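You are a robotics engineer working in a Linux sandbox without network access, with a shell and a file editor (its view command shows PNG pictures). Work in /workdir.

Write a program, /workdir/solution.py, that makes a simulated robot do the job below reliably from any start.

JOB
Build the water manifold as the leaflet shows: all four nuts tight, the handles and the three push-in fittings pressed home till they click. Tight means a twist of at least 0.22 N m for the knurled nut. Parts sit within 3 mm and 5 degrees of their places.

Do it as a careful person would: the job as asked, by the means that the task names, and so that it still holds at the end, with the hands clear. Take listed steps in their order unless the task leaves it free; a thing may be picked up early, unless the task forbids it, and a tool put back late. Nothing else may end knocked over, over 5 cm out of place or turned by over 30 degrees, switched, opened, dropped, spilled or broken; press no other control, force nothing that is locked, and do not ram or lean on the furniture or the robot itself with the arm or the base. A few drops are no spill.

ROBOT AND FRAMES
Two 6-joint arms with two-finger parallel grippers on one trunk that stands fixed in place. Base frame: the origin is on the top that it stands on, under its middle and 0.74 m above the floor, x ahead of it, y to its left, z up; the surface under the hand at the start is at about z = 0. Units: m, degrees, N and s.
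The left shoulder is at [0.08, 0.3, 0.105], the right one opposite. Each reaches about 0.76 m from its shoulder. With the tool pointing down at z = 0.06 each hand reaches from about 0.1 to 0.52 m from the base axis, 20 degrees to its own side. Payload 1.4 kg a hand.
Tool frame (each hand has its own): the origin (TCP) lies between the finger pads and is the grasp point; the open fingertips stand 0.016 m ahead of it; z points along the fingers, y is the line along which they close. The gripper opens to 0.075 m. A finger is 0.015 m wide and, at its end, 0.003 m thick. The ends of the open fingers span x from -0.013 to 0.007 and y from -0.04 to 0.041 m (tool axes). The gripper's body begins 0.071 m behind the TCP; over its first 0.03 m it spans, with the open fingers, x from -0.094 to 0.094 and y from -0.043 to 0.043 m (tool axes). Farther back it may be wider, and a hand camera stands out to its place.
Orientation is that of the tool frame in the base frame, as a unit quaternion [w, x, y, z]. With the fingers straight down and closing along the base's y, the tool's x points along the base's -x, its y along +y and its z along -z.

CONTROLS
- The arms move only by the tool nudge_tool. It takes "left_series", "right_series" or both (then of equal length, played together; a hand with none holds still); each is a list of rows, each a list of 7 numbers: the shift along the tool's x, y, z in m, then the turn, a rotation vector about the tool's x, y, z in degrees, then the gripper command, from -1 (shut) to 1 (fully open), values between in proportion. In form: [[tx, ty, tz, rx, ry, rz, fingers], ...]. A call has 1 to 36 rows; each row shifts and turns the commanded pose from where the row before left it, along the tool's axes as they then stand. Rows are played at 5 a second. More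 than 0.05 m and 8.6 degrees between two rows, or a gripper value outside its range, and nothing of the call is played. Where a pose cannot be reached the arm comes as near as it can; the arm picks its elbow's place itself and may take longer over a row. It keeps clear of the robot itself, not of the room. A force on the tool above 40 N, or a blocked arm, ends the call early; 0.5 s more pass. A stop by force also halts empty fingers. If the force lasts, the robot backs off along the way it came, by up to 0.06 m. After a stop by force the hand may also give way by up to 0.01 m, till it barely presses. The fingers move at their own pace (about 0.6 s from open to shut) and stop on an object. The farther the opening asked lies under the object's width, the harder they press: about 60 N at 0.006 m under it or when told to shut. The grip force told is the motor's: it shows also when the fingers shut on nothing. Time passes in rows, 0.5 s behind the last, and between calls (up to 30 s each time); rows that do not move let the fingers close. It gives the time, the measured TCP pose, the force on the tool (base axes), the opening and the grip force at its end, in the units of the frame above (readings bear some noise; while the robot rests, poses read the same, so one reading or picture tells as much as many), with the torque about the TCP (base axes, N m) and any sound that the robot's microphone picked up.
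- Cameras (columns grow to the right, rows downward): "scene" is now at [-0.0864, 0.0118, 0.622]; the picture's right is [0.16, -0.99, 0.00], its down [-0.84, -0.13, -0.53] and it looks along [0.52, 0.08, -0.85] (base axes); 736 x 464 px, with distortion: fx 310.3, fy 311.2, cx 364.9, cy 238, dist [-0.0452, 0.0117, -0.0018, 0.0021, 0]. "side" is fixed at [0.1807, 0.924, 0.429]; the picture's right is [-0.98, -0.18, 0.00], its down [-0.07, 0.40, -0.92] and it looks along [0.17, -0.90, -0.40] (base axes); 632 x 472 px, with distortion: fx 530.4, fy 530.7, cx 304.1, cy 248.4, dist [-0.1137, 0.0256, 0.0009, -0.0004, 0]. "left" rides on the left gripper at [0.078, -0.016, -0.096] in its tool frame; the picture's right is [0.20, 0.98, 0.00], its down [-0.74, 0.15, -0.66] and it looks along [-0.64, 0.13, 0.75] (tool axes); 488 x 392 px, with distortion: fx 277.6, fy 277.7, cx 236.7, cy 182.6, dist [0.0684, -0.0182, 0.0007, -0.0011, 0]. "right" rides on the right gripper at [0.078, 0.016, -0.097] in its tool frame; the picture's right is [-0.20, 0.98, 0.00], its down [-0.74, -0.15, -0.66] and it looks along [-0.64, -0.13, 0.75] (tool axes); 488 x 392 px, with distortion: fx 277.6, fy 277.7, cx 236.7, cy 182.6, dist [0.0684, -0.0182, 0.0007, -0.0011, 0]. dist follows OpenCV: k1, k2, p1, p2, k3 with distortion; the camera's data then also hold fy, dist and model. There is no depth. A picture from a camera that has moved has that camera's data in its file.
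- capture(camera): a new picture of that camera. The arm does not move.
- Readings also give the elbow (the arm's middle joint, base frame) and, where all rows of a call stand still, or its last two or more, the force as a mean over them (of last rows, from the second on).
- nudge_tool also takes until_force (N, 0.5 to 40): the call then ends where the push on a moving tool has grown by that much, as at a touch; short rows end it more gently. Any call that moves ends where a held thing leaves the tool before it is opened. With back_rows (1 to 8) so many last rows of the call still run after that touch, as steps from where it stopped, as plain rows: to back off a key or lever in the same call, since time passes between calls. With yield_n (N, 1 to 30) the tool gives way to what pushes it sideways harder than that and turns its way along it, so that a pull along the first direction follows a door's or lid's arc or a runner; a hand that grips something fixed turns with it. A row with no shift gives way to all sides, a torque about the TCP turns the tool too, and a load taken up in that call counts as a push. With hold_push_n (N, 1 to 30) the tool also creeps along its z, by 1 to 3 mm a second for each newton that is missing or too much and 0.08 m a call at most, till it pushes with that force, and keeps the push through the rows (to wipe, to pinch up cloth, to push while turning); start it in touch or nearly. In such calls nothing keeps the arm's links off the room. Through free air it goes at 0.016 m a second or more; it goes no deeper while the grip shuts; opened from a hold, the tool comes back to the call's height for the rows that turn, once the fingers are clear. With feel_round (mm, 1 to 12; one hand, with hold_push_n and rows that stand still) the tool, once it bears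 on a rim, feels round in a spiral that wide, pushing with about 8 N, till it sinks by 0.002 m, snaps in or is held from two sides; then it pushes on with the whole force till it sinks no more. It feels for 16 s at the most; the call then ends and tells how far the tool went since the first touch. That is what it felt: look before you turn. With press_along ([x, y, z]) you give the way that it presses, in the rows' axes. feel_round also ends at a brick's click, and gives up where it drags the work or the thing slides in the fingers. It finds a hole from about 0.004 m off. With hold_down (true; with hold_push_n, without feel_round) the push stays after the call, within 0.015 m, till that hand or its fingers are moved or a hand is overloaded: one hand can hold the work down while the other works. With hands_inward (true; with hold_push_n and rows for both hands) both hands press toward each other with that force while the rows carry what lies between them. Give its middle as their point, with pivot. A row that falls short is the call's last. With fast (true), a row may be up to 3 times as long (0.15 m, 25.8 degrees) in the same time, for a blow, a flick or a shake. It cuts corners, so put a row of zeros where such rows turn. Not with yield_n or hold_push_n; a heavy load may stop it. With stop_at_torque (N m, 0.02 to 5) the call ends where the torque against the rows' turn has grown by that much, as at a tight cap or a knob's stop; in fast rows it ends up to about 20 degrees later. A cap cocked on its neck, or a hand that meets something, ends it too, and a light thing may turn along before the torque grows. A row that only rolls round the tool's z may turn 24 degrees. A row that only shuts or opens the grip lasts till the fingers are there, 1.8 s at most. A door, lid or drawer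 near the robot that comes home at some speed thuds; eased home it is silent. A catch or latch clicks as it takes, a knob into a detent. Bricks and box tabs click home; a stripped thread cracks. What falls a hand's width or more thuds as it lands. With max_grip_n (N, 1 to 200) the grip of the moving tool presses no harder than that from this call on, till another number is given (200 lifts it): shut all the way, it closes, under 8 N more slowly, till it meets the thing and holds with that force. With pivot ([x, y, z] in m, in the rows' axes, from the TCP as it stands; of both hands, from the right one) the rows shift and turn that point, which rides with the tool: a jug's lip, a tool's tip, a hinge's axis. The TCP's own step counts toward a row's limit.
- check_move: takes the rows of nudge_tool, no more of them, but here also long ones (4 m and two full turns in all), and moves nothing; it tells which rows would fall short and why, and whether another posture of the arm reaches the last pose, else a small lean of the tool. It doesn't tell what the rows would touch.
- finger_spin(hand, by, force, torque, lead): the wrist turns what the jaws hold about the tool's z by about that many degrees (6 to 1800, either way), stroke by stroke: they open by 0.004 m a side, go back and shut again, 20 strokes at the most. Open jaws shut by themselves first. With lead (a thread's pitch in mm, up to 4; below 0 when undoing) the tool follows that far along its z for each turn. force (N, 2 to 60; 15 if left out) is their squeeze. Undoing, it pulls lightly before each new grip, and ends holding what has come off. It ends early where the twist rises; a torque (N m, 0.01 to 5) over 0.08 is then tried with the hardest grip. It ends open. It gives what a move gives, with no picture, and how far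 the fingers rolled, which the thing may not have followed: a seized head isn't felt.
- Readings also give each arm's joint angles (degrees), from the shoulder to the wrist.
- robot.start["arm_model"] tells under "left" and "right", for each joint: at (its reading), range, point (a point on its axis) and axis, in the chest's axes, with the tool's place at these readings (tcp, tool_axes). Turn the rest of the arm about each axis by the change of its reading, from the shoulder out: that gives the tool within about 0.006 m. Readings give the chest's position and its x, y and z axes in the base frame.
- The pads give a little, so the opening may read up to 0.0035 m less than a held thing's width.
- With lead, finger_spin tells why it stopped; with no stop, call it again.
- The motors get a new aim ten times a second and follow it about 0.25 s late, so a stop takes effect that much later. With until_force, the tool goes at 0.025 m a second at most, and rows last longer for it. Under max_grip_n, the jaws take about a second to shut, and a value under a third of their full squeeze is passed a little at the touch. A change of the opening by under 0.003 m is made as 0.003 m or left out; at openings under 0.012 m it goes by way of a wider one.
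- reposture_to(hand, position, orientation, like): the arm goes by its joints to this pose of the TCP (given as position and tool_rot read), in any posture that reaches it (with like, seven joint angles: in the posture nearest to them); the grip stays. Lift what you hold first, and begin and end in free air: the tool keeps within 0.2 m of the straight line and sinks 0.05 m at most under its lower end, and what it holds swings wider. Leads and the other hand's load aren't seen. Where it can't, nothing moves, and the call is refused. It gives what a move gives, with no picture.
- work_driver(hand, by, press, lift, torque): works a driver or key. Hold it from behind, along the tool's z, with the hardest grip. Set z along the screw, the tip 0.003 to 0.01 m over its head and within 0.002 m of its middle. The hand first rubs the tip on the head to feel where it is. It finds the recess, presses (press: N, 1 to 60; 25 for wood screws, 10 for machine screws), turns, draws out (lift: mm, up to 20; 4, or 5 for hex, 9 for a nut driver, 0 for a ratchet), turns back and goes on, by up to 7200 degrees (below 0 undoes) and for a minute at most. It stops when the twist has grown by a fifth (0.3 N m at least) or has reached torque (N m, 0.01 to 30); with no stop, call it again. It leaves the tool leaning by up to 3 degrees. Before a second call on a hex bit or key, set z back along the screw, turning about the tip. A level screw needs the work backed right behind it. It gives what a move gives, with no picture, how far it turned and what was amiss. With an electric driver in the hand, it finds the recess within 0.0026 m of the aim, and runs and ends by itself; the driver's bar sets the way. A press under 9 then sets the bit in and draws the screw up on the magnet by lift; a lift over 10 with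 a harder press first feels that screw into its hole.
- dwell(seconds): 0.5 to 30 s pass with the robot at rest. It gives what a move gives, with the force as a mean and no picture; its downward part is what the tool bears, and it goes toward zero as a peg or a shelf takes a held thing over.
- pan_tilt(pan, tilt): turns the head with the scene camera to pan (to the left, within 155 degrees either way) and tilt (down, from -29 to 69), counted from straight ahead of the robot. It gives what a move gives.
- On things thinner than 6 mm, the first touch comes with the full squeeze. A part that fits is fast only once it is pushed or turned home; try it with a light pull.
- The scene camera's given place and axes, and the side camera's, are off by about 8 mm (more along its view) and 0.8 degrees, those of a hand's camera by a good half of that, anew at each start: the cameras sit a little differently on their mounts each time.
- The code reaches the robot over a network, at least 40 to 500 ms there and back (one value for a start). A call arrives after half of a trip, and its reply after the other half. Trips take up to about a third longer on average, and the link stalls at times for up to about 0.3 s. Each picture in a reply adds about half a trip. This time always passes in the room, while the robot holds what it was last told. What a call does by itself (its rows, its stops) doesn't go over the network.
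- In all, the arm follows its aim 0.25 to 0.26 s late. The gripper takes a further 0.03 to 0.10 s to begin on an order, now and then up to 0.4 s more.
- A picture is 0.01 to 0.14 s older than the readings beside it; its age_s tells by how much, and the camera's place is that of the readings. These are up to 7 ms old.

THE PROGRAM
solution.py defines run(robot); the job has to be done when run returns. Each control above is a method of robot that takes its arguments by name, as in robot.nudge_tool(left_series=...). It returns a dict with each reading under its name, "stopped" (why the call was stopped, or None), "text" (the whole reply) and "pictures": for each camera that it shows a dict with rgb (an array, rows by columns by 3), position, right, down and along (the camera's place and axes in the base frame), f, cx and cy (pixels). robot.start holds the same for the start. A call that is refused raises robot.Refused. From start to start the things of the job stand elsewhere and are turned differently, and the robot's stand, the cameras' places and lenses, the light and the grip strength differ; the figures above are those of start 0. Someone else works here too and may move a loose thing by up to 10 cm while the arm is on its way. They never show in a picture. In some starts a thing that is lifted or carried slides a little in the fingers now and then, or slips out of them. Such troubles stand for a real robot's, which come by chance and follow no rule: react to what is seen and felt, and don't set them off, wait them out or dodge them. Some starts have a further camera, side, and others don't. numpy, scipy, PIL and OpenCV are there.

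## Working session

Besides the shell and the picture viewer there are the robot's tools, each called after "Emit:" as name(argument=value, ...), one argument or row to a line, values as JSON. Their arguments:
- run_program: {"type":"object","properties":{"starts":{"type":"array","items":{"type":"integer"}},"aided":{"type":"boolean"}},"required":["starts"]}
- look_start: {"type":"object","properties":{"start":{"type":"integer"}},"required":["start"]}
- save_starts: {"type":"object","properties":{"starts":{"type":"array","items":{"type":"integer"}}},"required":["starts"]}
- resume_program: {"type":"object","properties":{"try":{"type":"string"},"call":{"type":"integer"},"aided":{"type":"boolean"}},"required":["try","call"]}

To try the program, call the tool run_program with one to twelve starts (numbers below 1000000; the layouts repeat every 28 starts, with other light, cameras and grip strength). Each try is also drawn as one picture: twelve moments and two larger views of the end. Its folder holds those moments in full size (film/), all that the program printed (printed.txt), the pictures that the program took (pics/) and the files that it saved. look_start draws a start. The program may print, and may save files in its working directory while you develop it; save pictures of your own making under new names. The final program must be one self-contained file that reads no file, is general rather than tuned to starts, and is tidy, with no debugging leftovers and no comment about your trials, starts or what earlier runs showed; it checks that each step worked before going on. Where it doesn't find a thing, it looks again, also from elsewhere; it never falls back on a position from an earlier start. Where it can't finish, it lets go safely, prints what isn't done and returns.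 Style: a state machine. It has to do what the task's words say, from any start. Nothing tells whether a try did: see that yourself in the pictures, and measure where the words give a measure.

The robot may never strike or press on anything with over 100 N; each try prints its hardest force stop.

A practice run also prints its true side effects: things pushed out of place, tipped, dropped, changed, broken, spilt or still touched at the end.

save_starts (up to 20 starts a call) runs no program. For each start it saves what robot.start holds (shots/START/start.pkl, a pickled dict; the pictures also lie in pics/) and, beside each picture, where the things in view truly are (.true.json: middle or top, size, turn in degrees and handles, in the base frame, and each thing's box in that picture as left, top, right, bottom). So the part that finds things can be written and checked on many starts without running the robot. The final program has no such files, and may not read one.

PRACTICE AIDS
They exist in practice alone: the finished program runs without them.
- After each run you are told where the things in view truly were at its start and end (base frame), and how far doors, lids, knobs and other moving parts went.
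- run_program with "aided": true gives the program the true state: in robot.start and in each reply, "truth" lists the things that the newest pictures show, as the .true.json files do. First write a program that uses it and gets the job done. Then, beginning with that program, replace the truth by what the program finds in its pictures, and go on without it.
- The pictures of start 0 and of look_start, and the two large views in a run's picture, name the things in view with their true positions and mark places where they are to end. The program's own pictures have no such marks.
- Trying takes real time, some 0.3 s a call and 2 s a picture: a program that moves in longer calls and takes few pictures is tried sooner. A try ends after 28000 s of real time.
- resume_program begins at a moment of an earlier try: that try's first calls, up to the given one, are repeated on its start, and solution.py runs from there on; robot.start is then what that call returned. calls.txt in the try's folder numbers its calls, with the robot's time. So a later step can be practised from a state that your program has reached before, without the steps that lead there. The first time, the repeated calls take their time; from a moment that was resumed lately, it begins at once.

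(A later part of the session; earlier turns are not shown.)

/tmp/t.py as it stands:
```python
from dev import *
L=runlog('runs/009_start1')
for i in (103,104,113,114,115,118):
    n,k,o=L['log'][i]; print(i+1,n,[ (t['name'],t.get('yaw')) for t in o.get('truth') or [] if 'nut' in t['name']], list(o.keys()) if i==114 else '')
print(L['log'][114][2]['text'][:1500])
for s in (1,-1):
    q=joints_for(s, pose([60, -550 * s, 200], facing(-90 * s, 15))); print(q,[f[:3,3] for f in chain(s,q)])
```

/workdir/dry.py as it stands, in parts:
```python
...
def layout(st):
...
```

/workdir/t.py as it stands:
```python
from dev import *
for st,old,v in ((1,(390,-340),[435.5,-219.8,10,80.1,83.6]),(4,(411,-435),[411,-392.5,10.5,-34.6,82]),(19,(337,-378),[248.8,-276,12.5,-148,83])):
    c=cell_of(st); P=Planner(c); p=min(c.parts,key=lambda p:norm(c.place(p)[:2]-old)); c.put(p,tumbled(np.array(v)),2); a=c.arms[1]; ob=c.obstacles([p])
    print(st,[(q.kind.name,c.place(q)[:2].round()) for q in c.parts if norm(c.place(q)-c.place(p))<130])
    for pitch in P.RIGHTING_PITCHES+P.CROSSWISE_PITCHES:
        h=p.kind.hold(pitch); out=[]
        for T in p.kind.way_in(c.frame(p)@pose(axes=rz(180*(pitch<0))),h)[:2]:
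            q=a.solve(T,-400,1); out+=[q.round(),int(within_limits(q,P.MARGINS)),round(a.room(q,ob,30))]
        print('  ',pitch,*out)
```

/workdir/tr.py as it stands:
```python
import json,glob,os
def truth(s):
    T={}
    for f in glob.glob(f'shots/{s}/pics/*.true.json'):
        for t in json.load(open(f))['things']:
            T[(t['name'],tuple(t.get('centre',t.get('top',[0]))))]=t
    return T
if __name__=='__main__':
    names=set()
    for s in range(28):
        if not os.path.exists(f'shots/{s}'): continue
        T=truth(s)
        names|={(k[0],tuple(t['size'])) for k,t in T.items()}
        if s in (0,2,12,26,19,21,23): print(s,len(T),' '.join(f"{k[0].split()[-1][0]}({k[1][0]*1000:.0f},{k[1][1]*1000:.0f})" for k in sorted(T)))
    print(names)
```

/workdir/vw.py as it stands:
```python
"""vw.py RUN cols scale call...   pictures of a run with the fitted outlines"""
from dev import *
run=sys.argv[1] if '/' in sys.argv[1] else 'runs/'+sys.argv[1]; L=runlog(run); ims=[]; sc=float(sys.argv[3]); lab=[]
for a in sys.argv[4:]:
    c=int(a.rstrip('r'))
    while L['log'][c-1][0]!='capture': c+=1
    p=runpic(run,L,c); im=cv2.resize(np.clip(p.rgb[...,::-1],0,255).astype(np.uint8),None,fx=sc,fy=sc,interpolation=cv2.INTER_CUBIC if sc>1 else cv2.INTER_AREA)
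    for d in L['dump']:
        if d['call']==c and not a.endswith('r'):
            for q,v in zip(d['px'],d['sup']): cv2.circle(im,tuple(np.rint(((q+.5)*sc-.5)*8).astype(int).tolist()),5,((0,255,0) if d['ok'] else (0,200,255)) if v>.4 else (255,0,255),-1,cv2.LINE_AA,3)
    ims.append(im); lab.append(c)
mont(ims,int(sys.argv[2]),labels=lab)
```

View /workdir/v/a.jpg

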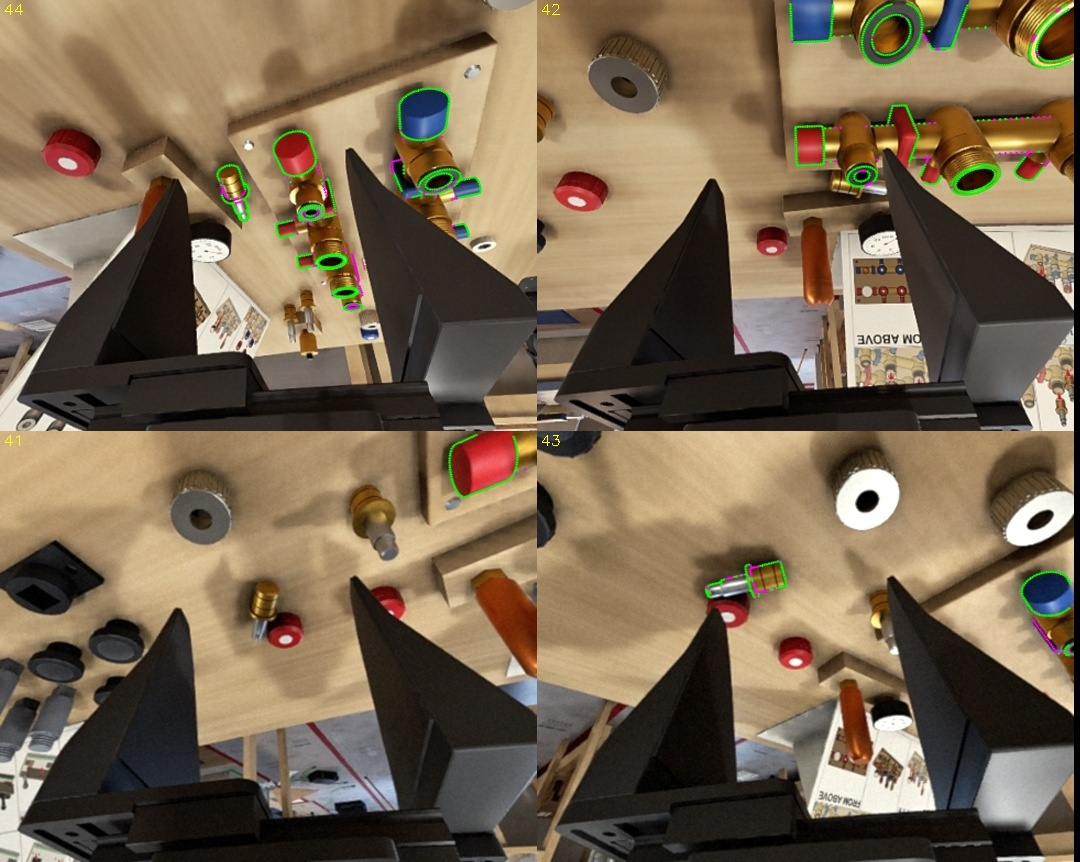

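```bash
cd /workdir && python3 -c "
import dry
for s in range(28):
    if s!=22: dry.layout(s)
"; python3 t.py; grep -v "see \|locate\|table\|^ \[\|wide\|truth\|stray" runs/013_start13/say.txt | awk '/STATE choose/{f=1} f' | head -120 | cut -c1-170
```

```text
1 [('arrester', array([ 479., -245.])), ('gauge', array([ 473., -172.])), ('cartridge', array([ 436., -220.])), ('red handle', array([ 538., -291.]))]
   56 [ 33.  66.  25. 108. 110. -44.] 0 -7 [ 31.  57.  54.  88. 111. -46.] 0 -16
   -44 [ 30.  64.  25. 119. 119. 138.] 0 -2 [ 27.  51.  60.  96. 121. 134.] 0 -17
   50 [ 34.  74.  14. 117. 114. -40.] 0 -6 [ 32.  63.  45.  95. 115. -43.] 0 -18
   62 [ 31.  55.  43.  96. 106. -47.] 0 -10 [ 29.  51.  61.  82. 107. -49.] 1 -17
   -39 [ 32.  71.  14. 129. 122. 142.] 0 0 [ 28.  55.  53. 102. 124. 137.] 0 -15
   -50 [ 28.  51.  45. 105. 116. 133.] 0 -6 [ 25.  45.  67.  88. 117. 130.] 0 -17
   85 [ 22.  33.  74.  72.  89. -58.] 1 -8 [ 22.  35.  81.  62.  89. -58.] 1 -12
   73 [ 27.  43.  61.  82.  99. -53.] 1 -9 [ 26.  43.  71.  72.  99. -53.] 1 -14
   97 [ 16.  26.  84.  63.  78. -63.] 1 -6 [ 17.  29.  90.  54.  78. -62.] 1 -16
   -62 [ 23.  39.  64.  89. 108. 125.] 0 -9 [ 21.  38.  77.  76. 109. 123.] 0 -16
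   -75 [ 17.  30.  78.  75.  98. 118.] 0 -8 [ 16.  31.  87.  65.  98. 117.] 0 -14
   -88 [ 11.  24.  88.  65.  86. 111.] 1 -7 [ 12.  27.  95.  56.  86. 112.] 1 -13
   -100 [  5.  22.  96.  58.  74. 105.] 1 -7 [  7.  25. 101.  48.  74. 107.] 1 -14
4 [('cartridge', array([ 372., -302.])), ('cartridge', array([ 411., -392.])), ('red handle', array([ 486., -306.])), ('nut', array([ 321., -406.])), ('red handle', array([ 476., -405.]))]
   56 [-21.  73.  14. 118.  84.  12.] 0 20 [-21.  77.  14. 114.  84.  13.] 0 -6
   -44 [ -21.   71.   14.  132.   81. -169.] 0 17 [ -19.   70.   24.  123.   81. -168.] 0 -5
   50 [-22.  76.  14. 122.  83.  11.] 0 23 [-21.  79.  14. 118.  83.  12.] 0 -8
   62 [-21.  71.  14. 114.  85.  13.] 0 21 [-20.  75.  14. 110.  85.  13.] 0 -8
   -39 [ -21.   73.   14.  135.   81. -170.] 0 18 [ -20.   76.   14.  132.   80. -169.] 0 2
   -50 [ -20.   69.   14.  128.   82. -167.] 0 24 [ -19.   57.   47.  107.   82. -167.] 0 -5
   85 [-18.  36.  69.  71.  91.  17.] 1 33 [-18.  38.  77.  62.  91.  16.] 1 -5
   73 [-20.  56.  37.  95.  88.  15.] 0 32 [-19.  52.  55.  82.  88.  15.] 1 -7
   97 [-16.  21.  91.  53.  95.  18.] 1 31 [-17.  26.  95.  44.  95.  18.] 1 -5
   -62 [ -18.   47.   51.  101.   84. -165.] 0 32 [ -18.   42.   69.   87.   84. -164.] 0 -7
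   -75 [ -16.   30.   78.   78.   88. -162.] 0 34 [ -16.   30.   88.   68.   88. -162.] 0 -9
   -88 [ -14.   17.   99.   58.   92. -160.] 0 34 [ -14.   21.  105.   49.   92. -160.] 0 -10
   -100 [ -11.    7.  116.   40.   97. -158.] 0 27 [ -12.   14.  119.   30.   97. -159.] 0 -10
19 [('cartridge', array([ 276., -337.])), ('cartridge', array([ 249., -276.])), ('nut', array([ 191., -360.]))]
   56 [-65. -45. 153.  75.  63.  82.] 1 -33 [-48. -46. 164.  56.  63. 101.] 1 -15
   -44 [-45. -50. 149.  71.  52. -74.] 1 -4 [-23. -51. 160.  45.  59. -48.] 1 -15
   50 [-78. -39. 155.  77.  59.  66.] 1 -31 [-58. -42. 166.  55.  57.  90.] 1 -19
   62 [-50. -48. 151.  73.  69.  99.] 1 -28 [-38. -47. 162.  57.  70. 111.] 1 -19
   -39 [-60. -46. 149.  79.  46. -93.] 1 -12 [-30. -53. 162.  46.  52. -54.] 1 -27
   -50 [-30. -50. 147.  65.  61. -57.] 1 -8 [-16. -47. 158.  45.  66. -43.] 1 -6
   85 [ -7. -33. 140.  74.  91. 141.] 0 4 [ -8. -31. 150.  62.  91. 140.] 0 -6
   73 [-25. -44. 147.  72.  81. 123.] 0 -16 [-21. -42. 157.  59.  82. 127.] 0 -19
   97 [  3. -19. 132.  79.  97. 152.] 0 9 [  1. -19. 143.  68.  97. 150.] 0 -1
   -62 [-10. -41. 143.  62.  76. -40.] 1 -3 [ -5. -36. 152.  47.  77. -35.] 1 -15
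   -75 [  1. -28. 137.  64.  86. -30.] 1 -1 [  3. -24. 145.  51.  86. -29.] 1 -12
   -88 [  8. -13. 130.  68.  92. -24.] 1 10 [  8. -11. 139.  56.  92. -24.] 1 -2
   -100 [ 12.  -0. 122.  74.  96. -19.] 1 10 [ 11.   2. 132.  62.  96. -20.] 1 -3
[23] STATE choose right cartridge (hot pipe, left) t 105.90
[23] errand 1.93 right 10 [ 318.6 -316.7    0. ] cartridge (hot pipe, right) None
[23] STATE approach right cartridge (hot pipe, right) t 105.90
[25] STATE grasp right cartridge (hot pipe, right) t 114.40
[29]   grasp err [-0.1 -0.2 -0.  -0.   0.  -0.1]
[30]   gripped low [ 323.8 -315.6    0. ] tilt [-0.  0.] lag [-0.1  0.1 -0.1 -0.  -0.  -0. ] F [-0.7, 0.0, -0.5] T [-0.01, 0.0, -0.01] open 12.70 60.30
[31] STATE carry right cartridge (hot pipe, right) t 127.80
[35] TROUBLE the fingers, 0 mm apart, do not hold the cartridge
[35] STATE recover right cartridge (hot pipe, right) t 138.00
[36]   forget cartridge [ 308.5 -261.8   74.9]
[38] STATE comb right cartridge (hot pipe, right) t 144.10
[43]   found cartridge [ 317.8 -338.3    8.   -68.6   83.6]
[43] STATE choose right cartridge (hot pipe, right) t 164.30
[43] errand 14.64 right 62 [ 317.8 -338.3    8. ] cartridge (hot pipe, left) [ 317.8 -338.3    8. ]
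[43] STATE approach right cartridge (hot pipe, left) t 164.30
[46] STATE grasp right cartridge (hot pipe, left) t 175.70
[50]   grasp err [ 0.4 -0.7  1.9  0.   0.1  0. ]
[51]   gripped low [ 317.8 -334.5   10.8] tilt [ 19.6 -53.4] lag [-0.1 -0.2  0.2 -0.2  0.1 -0.1] F [-1.1, 0.5, 1.0] T [-0.01, 0.01, 0.0] open 13.00 59.60
[52] STATE carry right cartridge (hot pipe, left) t 189.20
[52] STATE set_down right cartridge (hot pipe, left) t 189.20
[58]   set down low [ 323.2 -327.9    0.7] tilt [7.7 3.3] lag [ 4.5 -1.7  6.3 -0.4 -1.   0.3] F [-3.6, 1.6, 1.1] T [-0.01, 0.18, -0.01] open 13.00 59.70
[62] STATE choose right cartridge (hot pipe, left) t 217.90
[62] errand 1.98 left 10 [321.2 126.1   0. ] cartridge (cold pipe, left) None
[62] STATE approach left cartridge (cold pipe, left) t 217.90
[67] STATE grasp left cartridge (cold pipe, left) t 246.00
[71]   grasp err [ 1.1  0.4  1.3  0.1  0.2 -0.1]
[72]   gripped low [318.  127.2  -0. ] tilt [-0. -0.] lag [ 0.  -0.2  0.5  0.  -0.1 -0. ] F [1.4, 0.2, 0.5] T [0.05, 0.05, -0.02] open 13.00 60.00
[73] STATE carry left cartridge (cold pipe, left) t 259.30
[77] TROUBLE the fingers, 0 mm apart, do not hold the cartridge
[77] STATE recover left cartridge (cold pipe, left) t 269.70
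[78]   forget cartridge [297.5 107.1  43.6]
[80] STATE comb left cartridge (cold pipe, left) t 275.80
[82]   found cartridge [354.9 113.9   9.8   8.8  84. ]
[82] STATE choose left cartridge (cold pipe, left) t 282.80
[82] errand 6.57 left 97 [354.9 113.9   9.8] cartridge (hot pipe, left) [354.9 113.9   9.8]
[82] STATE approach left cartridge (hot pipe, left) t 282.80
[84] STATE grasp left cartridge (hot pipe, left) t 290.70
[88]   grasp err [-0.6 -0.6  1.1  0.2  0.1  0.1]
[89]   gripped low [351.9 115.1  10.6] tilt [56.1  9.5] lag [-0.5 -0.5  0.1 -0.1 -0.1 -0. ] F [0.2, 1.0, -0.4] T [0.0, -0.03, 0.02] open 13.00 60.10
[90] STATE carry left cartridge (hot pipe, left) t 304.20
[90] STATE set_down left cartridge (hot pipe, left) t 304.20
[95]   set down low [281.3 213.2  10.3] tilt [36. 44.] lag [-0.7 -0.8  6.8 -0.2 -0.1 -0.2] F [-0.4, 0.5, 6.2] T [0.02, 0.2, -0.07] open 13.00 59.90
[99] STATE choose left cartridge (hot pipe, left) t 323.40
[99] errand 0.71 left 56 [282.5 212.4  11.1] cartridge (hot pipe, left) [282.5 212.4  11.1]
[99] STATE approach left cartridge (hot pipe, left) t 323.40
[101] STATE grasp left cartridge (hot pipe, left) t 331.60
[105]   grasp err [-0.4  0.6  0.3 -0.1 -0.1  0.1]
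[106]   gripped low [282.2 211.8  11.2] tilt [37.  43.1] lag [ 0.1 -0.   0.1 -0.   0.   0. ] F [-0.1, 0.9, 0.9] T [0.01, 0.0, 0.01] open 13.00 60.50
[107] STATE carry left cartridge (hot pipe, left) t 345.40
[107] STATE set_down left cartridge (hot pipe, left) t 345.40
[113]   set down low [286.6 209.7   0.2] tilt [3.6 1.9] lag [ 3.9 -3.7  7.  -0.7 -0.8 -0. ] F [3.0, -3.6, 3.1] T [0.0, 0.09, -0.12] open 13.00 60.70
[117] STATE choose left cartridge (hot pipe, left) t 375.10
[117] errand 1.89 left 10 [286.2 208.    0. ] cartridge (cold pipe, left) None
[117] STATE approach left cartridge (cold pipe, left) t 375.10
[120] STATE grasp left cartridge (cold pipe, left) t 387.10
[124]   grasp err [ 0.5  0.6  0.5 -0.1 -0.   0.1]
[125]   gripped low [287.  208.5   0.1] tilt [-0.1  0. ] lag [-0.1 -0.6  0.1 -0.1 -0.  -0. ] F [0.5, -0.1, 0.4] T [0.05, -0.01, 0.03] open 13.00 59.60
[126] STATE carry left cartridge (cold pipe, left) t 400.40
[128] STATE align left cartridge (cold pipe, left) t 411.90
[130]   align [1.2 0.8] hold [ 0.8  0.2  0.3 -0.4 -0.7  0.1]
[132]   align [ 0.3 -0. ] hold [ 1.   0.2  0.1 -0.3 -0.9  0.1]
[132] STATE insert left cartridge (cold pipe, left) t 418.40
[133]   down 73 low [213.6 -55.9  72.2] tilt [ 0.1 -0. ] lag [ 0.4 -0.1 -0.5  0.   0.1  0. ] F [0.8, -1.8, -1.0] T [0.03, 0.0, 0.02] open 13.00 59.70
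[134]   down 54 low [213.3 -55.6  56.8] tilt [-0.1  0.1] lag [-0.   0.3  3.2 -0.1 -0.1  0.1] F [3.0, -6.2, 6.0] T [0.13, 0.09, 0.03] open 13.00 59.60
[134] STATE release left cartridge (cold pipe, left) t 424.10
[138] STATE inspect left cartridge (cold pipe, left) t 431.50
[139]   fitted cartridge 0.67 [-0.   0.1  0.3 -0.3 -0.1 -0. ] 56.93
[139] STATE choose left cartridge (cold pipe, left) t 431.50
[139] errand 1.95 left 10 [427.   30.3   0. ] cartridge (hot pipe, left) None
[139] STATE approach left cartridge (hot pipe, left) t 431.50
[141] STATE grasp left cartridge (hot pipe, left) t 439.00
[145]   grasp err [-0.4  0.2  1.5 -0.   0.3  0.1]
[146]   gripped low [427.3  30.4   0. ] tilt [ 0. -0.] lag [ 0.1 -0.1  0.2 -0.1 -0.   0. ] F [0.9, -1.3, 1.7] T [0.01, 0.05, 0.01] open 13.00 60.40
[147] STATE carry left cartridge (hot pipe, left) t 452.50
[148] STATE align left cartridge (hot pipe, left) t 456.80
[150]   align [-0.4  0.5] hold [ 1.4  0.1  0.4 -0.2 -1.2  0.1]
[152]   align [-0.9  1. ] hold [ 2.1  0.1  1.5 -0.2 -1.5  0.1]
[154]   align [ 1.3 -0.4] hold [ 2.3  0.   1.8 -0.3 -1.8  0.1]
[156]   align [-0.6  0.6] hold [ 2.3  0.   1.9 -0.3 -1.8  0.1]
[158]   align [-0.3 -0.1] hold [ 2.3  0.   2.  -0.3 -1.8  0.1]
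[158] STATE insert left cartridge (hot pipe, left) t 473.60
[159]   down 73 low [302.1 -54.4  72.1] tilt [ 0.3 -0.3] lag [-1.2 -0.1 -0.7  0.3  0.3 -0.1] F [9.6, -13.5, 5.1] T [0.16, 0.04, -0.02] open 13.00 59.90
[160]   down 54 low [302.5 -53.9  57.7] tilt [ 0.1 -0.2] lag [-0.9  0.5  4.   0.2  0.1 -0.1] F [5.8, -8.0, 6.1] T [0.11, 0.08, -0.02] open 13.00 60.30
[160] STATE release left cartridge (hot pipe, left) t 479.10
[164] STATE inspect left cartridge (hot pipe, left) t 486.60
[165]   fitted cartridge 0.68 [-0.1  0.2  0.3 -0.1 -0.3 -0. ] 56.89
[165] STATE choose left cartridge (hot pipe, left) t 486.60
[165] errand 2.00 right 10 [ 324.1 -326.9    0. ] cartridge (hot pipe, right) None
[165] STATE approach right cartridge (hot pipe, right) t 486.60
[171] STATE grasp right cartridge (hot pipe, right) t 517.20
[175]   grasp err [ 0.1  0.4  0.3  0.   0.2 -0.1]
[176]   gripped low [ 324.3 -326.3   -0. ] tilt [-0. -0.] lag [-0.   0.   0.   0.  -0.1 -0. ] F [0.2, -0.5, 0.6] T [0.01, 0.02, -0.03] open 12.70 59.80
[177] STATE carry right cartridge (hot pipe, right) t 530.50
[178] STATE align right cartridge (hot pipe, right) t 536.80
[180]   align [-0.9 -0.7] hold [ 2.8 -0.1 -1.9  0.1 -1.8 -0.1]
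[182]   align [ 0.3 -0.3] hold [ 2.8 -0.1 -2.   0.1 -1.8 -0.1]
[182] STATE insert right cartridge (hot pipe, right) t 543.30
[183]   down 73 low [ 304.4 -135.6   73.3] tilt [0.  0.2] lag [-0.4 -0.9  0.7 -0.2  0.  -0. ] F [2.2, 0.6, 0.4] T [-0.01, 0.03, -0.01] open 12.70 60.10
[184]   down 54 low [ 303.9 -135.8   57.6] tilt [-0.1  0.2] lag [-0.9 -1.2  3.9 -0.2 -0.1 -0. ] F [2.2, 2.5, 3.2] T [0.0, -0.03, -0.05] open 12.70 60.40
[184] STATE release right cartridge (hot pipe, right) t 548.70
[188] STATE inspect right cartridge (hot pipe, right) t 556.00
[189]   fitted cartridge 0.53 [ 0.1 -0.5  0.3  0.5 -0.6 -0. ] 56.86
[189] STATE choose right cartridge (hot pipe, right) t 556.00
[189] errand 2.03 right 10 [ 299.5 -395.6    0. ] cartridge (cold pipe, right) None
[189] STATE approach right cartridge (cold pipe, right) t 556.00
[192]   forget cartridge [ 299.5 -395.6    0. ]
[192] STATE survey right cartridge (cold pipe, right) t 566.30
[204] STATE calibrate right cartridge (cold pipe, right) t 576.80
[204] STATE choose right cartridge (cold pipe, right) t 576.80
[204] STATE comb right cartridge (cold pipe, right) t 576.80
[318] TROUBLE a cartridge is nowhere in sight
[318] STATE recover left cartridge (cold pipe, right) t 1079.80
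[321] STATE survey left cartridge (cold pipe, right) t 1086.50
[333] STATE calibrate left cartridge (cold pipe, right) t 1100.40
[333] STATE choose left cartridge (cold pipe, right) t 1100.40
[333] STATE comb left cartridge (cold pipe, right) t 1100.40
[451] TROUBLE a cartridge is nowhere in sight
[451] STATE recover left cartridge (cold pipe, right) t 1612.80
[454] STATE survey left cartridge (cold pipe, right) t 1619.50
[466] STATE calibrate left cartridge (cold pipe, right) t 1633.00
```

```bash
cd /workdir && grep "stray" runs/013_start13/say.txt | head -9 | cut -c1-150; grep -v "see \|locate\|table\|^ \[\|wide\|stray" runs/013_start1/say.txt | grep -A42 "TROUBLE.*hold the arrester" | cut -c1-250; grep "truth mf\|truth.*gauge\|found gauge" runs/013_start{4,13}/say.txt | cut -c1-150 | head -20; python3 vw.py 013_start13 3 1.1 43 46 61 192 206 208
```

```text
[40]   stray cartridge 68 0.54 [ 317.7 -336.3   10.   289.1   83.4]
[43]   stray cartridge 99 0.64 [ 317.4 -336.9    9.3  291.3   83.9]
[82]   stray cartridge 254 0.60 [355.1 113.6   9.5  10.   83.2]
[192]   stray cartridge 99 0.44 [ 255.9 -387.7   10.7  224.1   83.3]
[207]   stray cartridge 68 0.52 [ 253.9 -389.    10.6  225.2   83.7]
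[209]   stray cartridge 37 0.42 [ 253.2 -388.7   10.8  230.    87.5]
[212]   stray cartridge 99 0.50 [ 253.7 -388.9   10.6  224.6   84.6]
[214]   stray cartridge 0 0 None
[216]   stray cartridge 0 0 None
[129] TROUBLE the fingers, 0 mm apart, do not hold the arrester
[129] STATE recover right arrester (cold pipe, right) t 377.30
[130]   forget arrester [ 399.  -228.7   70.4]
[132] STATE comb right arrester (cold pipe, right) t 383.30
[134]   found arrester [ 467.1 -266.1   13.8  -93.1   90.6]
[134]      truth valve cartridge [0.437, -0.184, 0.015] -1.00 83
[134] STATE choose right arrester (cold pipe, right) t 387.00
[134] errand 2.74 right 62 [ 467.1 -266.1   13.8] arrester (cold pipe, right) None
[134] STATE approach right arrester (cold pipe, right) t 387.00
[137] STATE grasp right arrester (cold pipe, right) t 397.90
[141]   grasp err [ 0.4 -1.   1.1  0.  -0.  -0.3]
[142]   gripped low [ 468.8 -265.9   13.5] tilt [ -3.6 -57.2] lag [-0.1 -0.  -0.1  0.1  0.2 -0.2] F [-2.2, 1.0, -0.5] T [0.04, -0.02, -0.01] open 26.90 50.20
[143] STATE carry right arrester (cold pipe, right) t 413.10
[145] STATE align right arrester (cold pipe, right) t 426.20
[146]   lag 0.05 [-2.3 -1.  -4.9 -0.2  0.6 -0.1]
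[147]   align [-1.1 -0.5] hold [ 0.9 -0.3  1.2  0.  -0.9 -0.3]
[149]   align [ 0.6 -0.5] hold [ 1.  -0.4  1.2  0.  -1.1 -0.3]
[151]   align [0.6 0.1] hold [ 1.  -0.4  1.1  0.  -1.1 -0.3]
[151] STATE insert right arrester (cold pipe, right) t 435.90
[152]   down 68 low [ 275.  -211.    69.5] tilt [ 0.1 -0. ] lag [0.3 0.  1.6 0.  0.1 0. ] F [-2.1, 1.4, -1.5] T [0.01, 0.02, -0.03] open 26.90 50.20
[153]   down 53 low [ 276.2 -210.9   58.2] tilt [-0.2 -0.2] lag [ 1.2  0.   5.2  0.2 -0.2  0.1] F [-3.9, 2.3, 1.1] T [-0.25, -0.01, -0.06] open 26.90 50.20
[153] STATE press right arrester (cold pipe, right) t 440.80
[154]   pressed 14 low [ 272.2 -211.4   54.4] tilt [ 1.1 -0.1] lag [ 30.8  13.2  39.5   5.1 -11.1   3.1] F [-1.2, 3.2, 14.3] T [-0.01, -0.07, -0.08] open 26.90 50.20
[155]   >> nudge_tool right hand out of reach, approached as far as the arm can: row 8 (row 8: the arm would meet the robot's body; short by 0.003 m and 1.0 degrees) | heard: snap
[155] TROUBLE the right arm fell short of its aim
[155] STATE recover right arrester (cold pipe, right) t 446.50
[157]   >> nudge_tool right hand out of reach, approached as far as the arm can: row 1 (row 1: the arm would meet the robot's body; short by 0.005 m and 0.0 degrees)
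[157] TROUBLE the right arm fell short of its aim
[157] STATE recover right arrester (cold pipe, right) t 449.20
[159]   >> nudge_tool right hand out of reach, approached as far as the arm can: row 1 (row 1: the arm would meet the robot's body; short by 0.005 m and 0.0 degrees)
[159] TROUBLE the right arm fell short of its aim
[159] STATE recover right arrester (cold pipe, right) t 451.90
[161]   >> nudge_tool right hand out of reach, approached as far as the arm can: row 1 (row 1: the arm would meet the robot's body; short by 0.005 m and 0.0 degrees)
[161] TROUBLE the right arm fell short of its aim
[161] STATE recover right arrester (cold pipe, right) t 454.60
[163]   >> nudge_tool right hand out of reach, approached as far as the arm can: row 1 (row 1: the arm would meet the robot's body; short by 0.005 m and 0.0 degrees)
[163] TROUBLE the right arm fell short of its aim
[163] STATE recover right arrester (cold pipe, right) t 457.30
[165]   >> nudge_tool right hand out of reach, approached as far as the arm can: row 1 (row 1: the arm would meet the robot's body; short by 0.005 m and 0.0 degrees)
[165] TROUBLE the right arm fell short of its aim
[165] STATE recover right arrester (cold pipe, right) t 460.00
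[167]   >> nudge_tool right hand out of reach, approached as far as the arm can: row 1 (row 1: the arm would meet the robot's body; short by 0.005 m and 0.0 degrees)
[167] TROUBLE the right arm fell short of its aim
runs/013_start4/say.txt:[6]   found gauge [ 453.9 -150.6    3.2    0.     0. ]
runs/013_start4/say.txt:[290]   found gauge [  41.  -211.2   24.7    0.3   89.3]
runs/013_start4/say.txt:[347]   found gauge [ 355.8 -542.9   23.4  -20.1   88.6]
runs/013_start4/say.txt:[372]   found gauge [ 353.  -577.1   22.9   15.5   88.1]
runs/013_start4/say.txt:[405]   found gauge [ 205.2 -468.4   22.6   20.7   94.4]
runs/013_start4/say.txt:[421]   found gauge [ 194.  -468.2   23.    16.4   88.7]
runs/013_start4/say.txt:[437]   found gauge [ 190.6 -467.7   23.7   15.2   87.5]
runs/013_start4/say.txt:[449]   found gauge [ 462.9 -535.9    3.     0.     0. ]
runs/013_start4/say.txt:[467]   found gauge [ 445.9 -528.6   24.   -36.6   89.3]
runs/013_start13/say.txt:[6]   found gauge [ 400.9 -108.9    3.2    0.     0. ]
runs/013_start13/say.txt:[689]   found gauge [ 327.6 -519.6   24.6  -54.2   93. ]
runs/013_start13/say.txt:[702]   found gauge [ 331.1 -612.4    3.3    0.     0. ]
runs/013_start13/say.txt:[705]   found gauge [ 328.9 -601.2   19.2  -53.3   86. ]
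```

View /workdir/v/a.jpg

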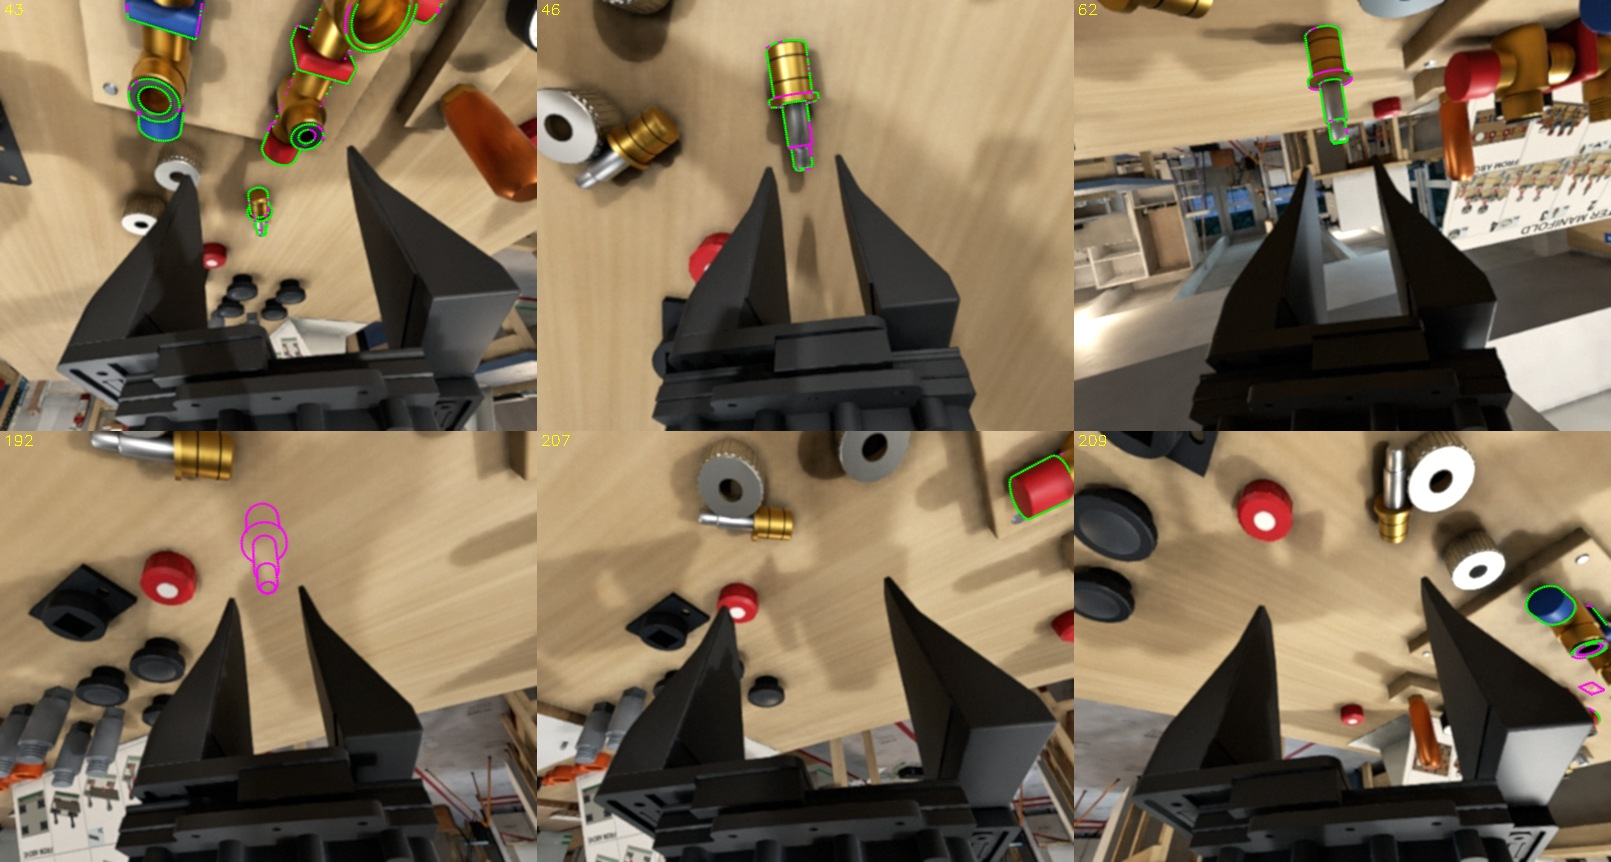

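```bash
cd /workdir && wc -l src/*.py && cat build.sh && cat ed.py && ls runs | tail -30
```

```text
   92 src/00_head.py
  323 src/10_vision.py
  133 src/20_models.py
  156 src/30_find.py
  124 src/40_kinematics.py
   65 src/50_belief.py
  236 src/60_arm.py
  303 src/70_cell.py
  182 src/75_plan.py
  423 src/80_job.py
 2037 total
#!/bin/bash
# build.sh            -> debug build of src/*.py ; build.sh exp.py -> with experiment ; build.sh final -> stripped
cd /workdir
if [ "$1" = final ]; then cat src/*.py | grep -v '#D$' > solution.py; else cat src/*.py "$@" debug_tail.py > solution.py; fi
python3 -c "import solution"
def sub(f,a,b,n=1):
    import glob
    f=glob.glob('/workdir/src/%s*.py'%f)[0] if f[:2].isdigit() else f
    s=open(f).read(); assert s.count(a)>=1,(f,a); assert n==0 or s.count(a)==1,('many',f,a); open(f,'w').write(s.replace(a,b))
def cut(f,a,b,new):
    import glob
    f=glob.glob('/workdir/src/%s*.py'%f)[0]; s=open(f).read(); i=s.index(a); j=s.index(b,i); open(f,'w').write(s[:i]+new+s[j:])
006_start4
006_start9
007_start0
007_start9
008_start3
008_start5
008_start9
009_start1
009_start9
010_start16
010_start4
010_start9
011_start0
011_start12
011_start13
011_start17
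011_start19
011_start2
011_start23
011_start26
011_start3
011_start5
011_start7
011_start8
012_start0
012_start1
013_start1
013_start13
013_start19
013_start4
```

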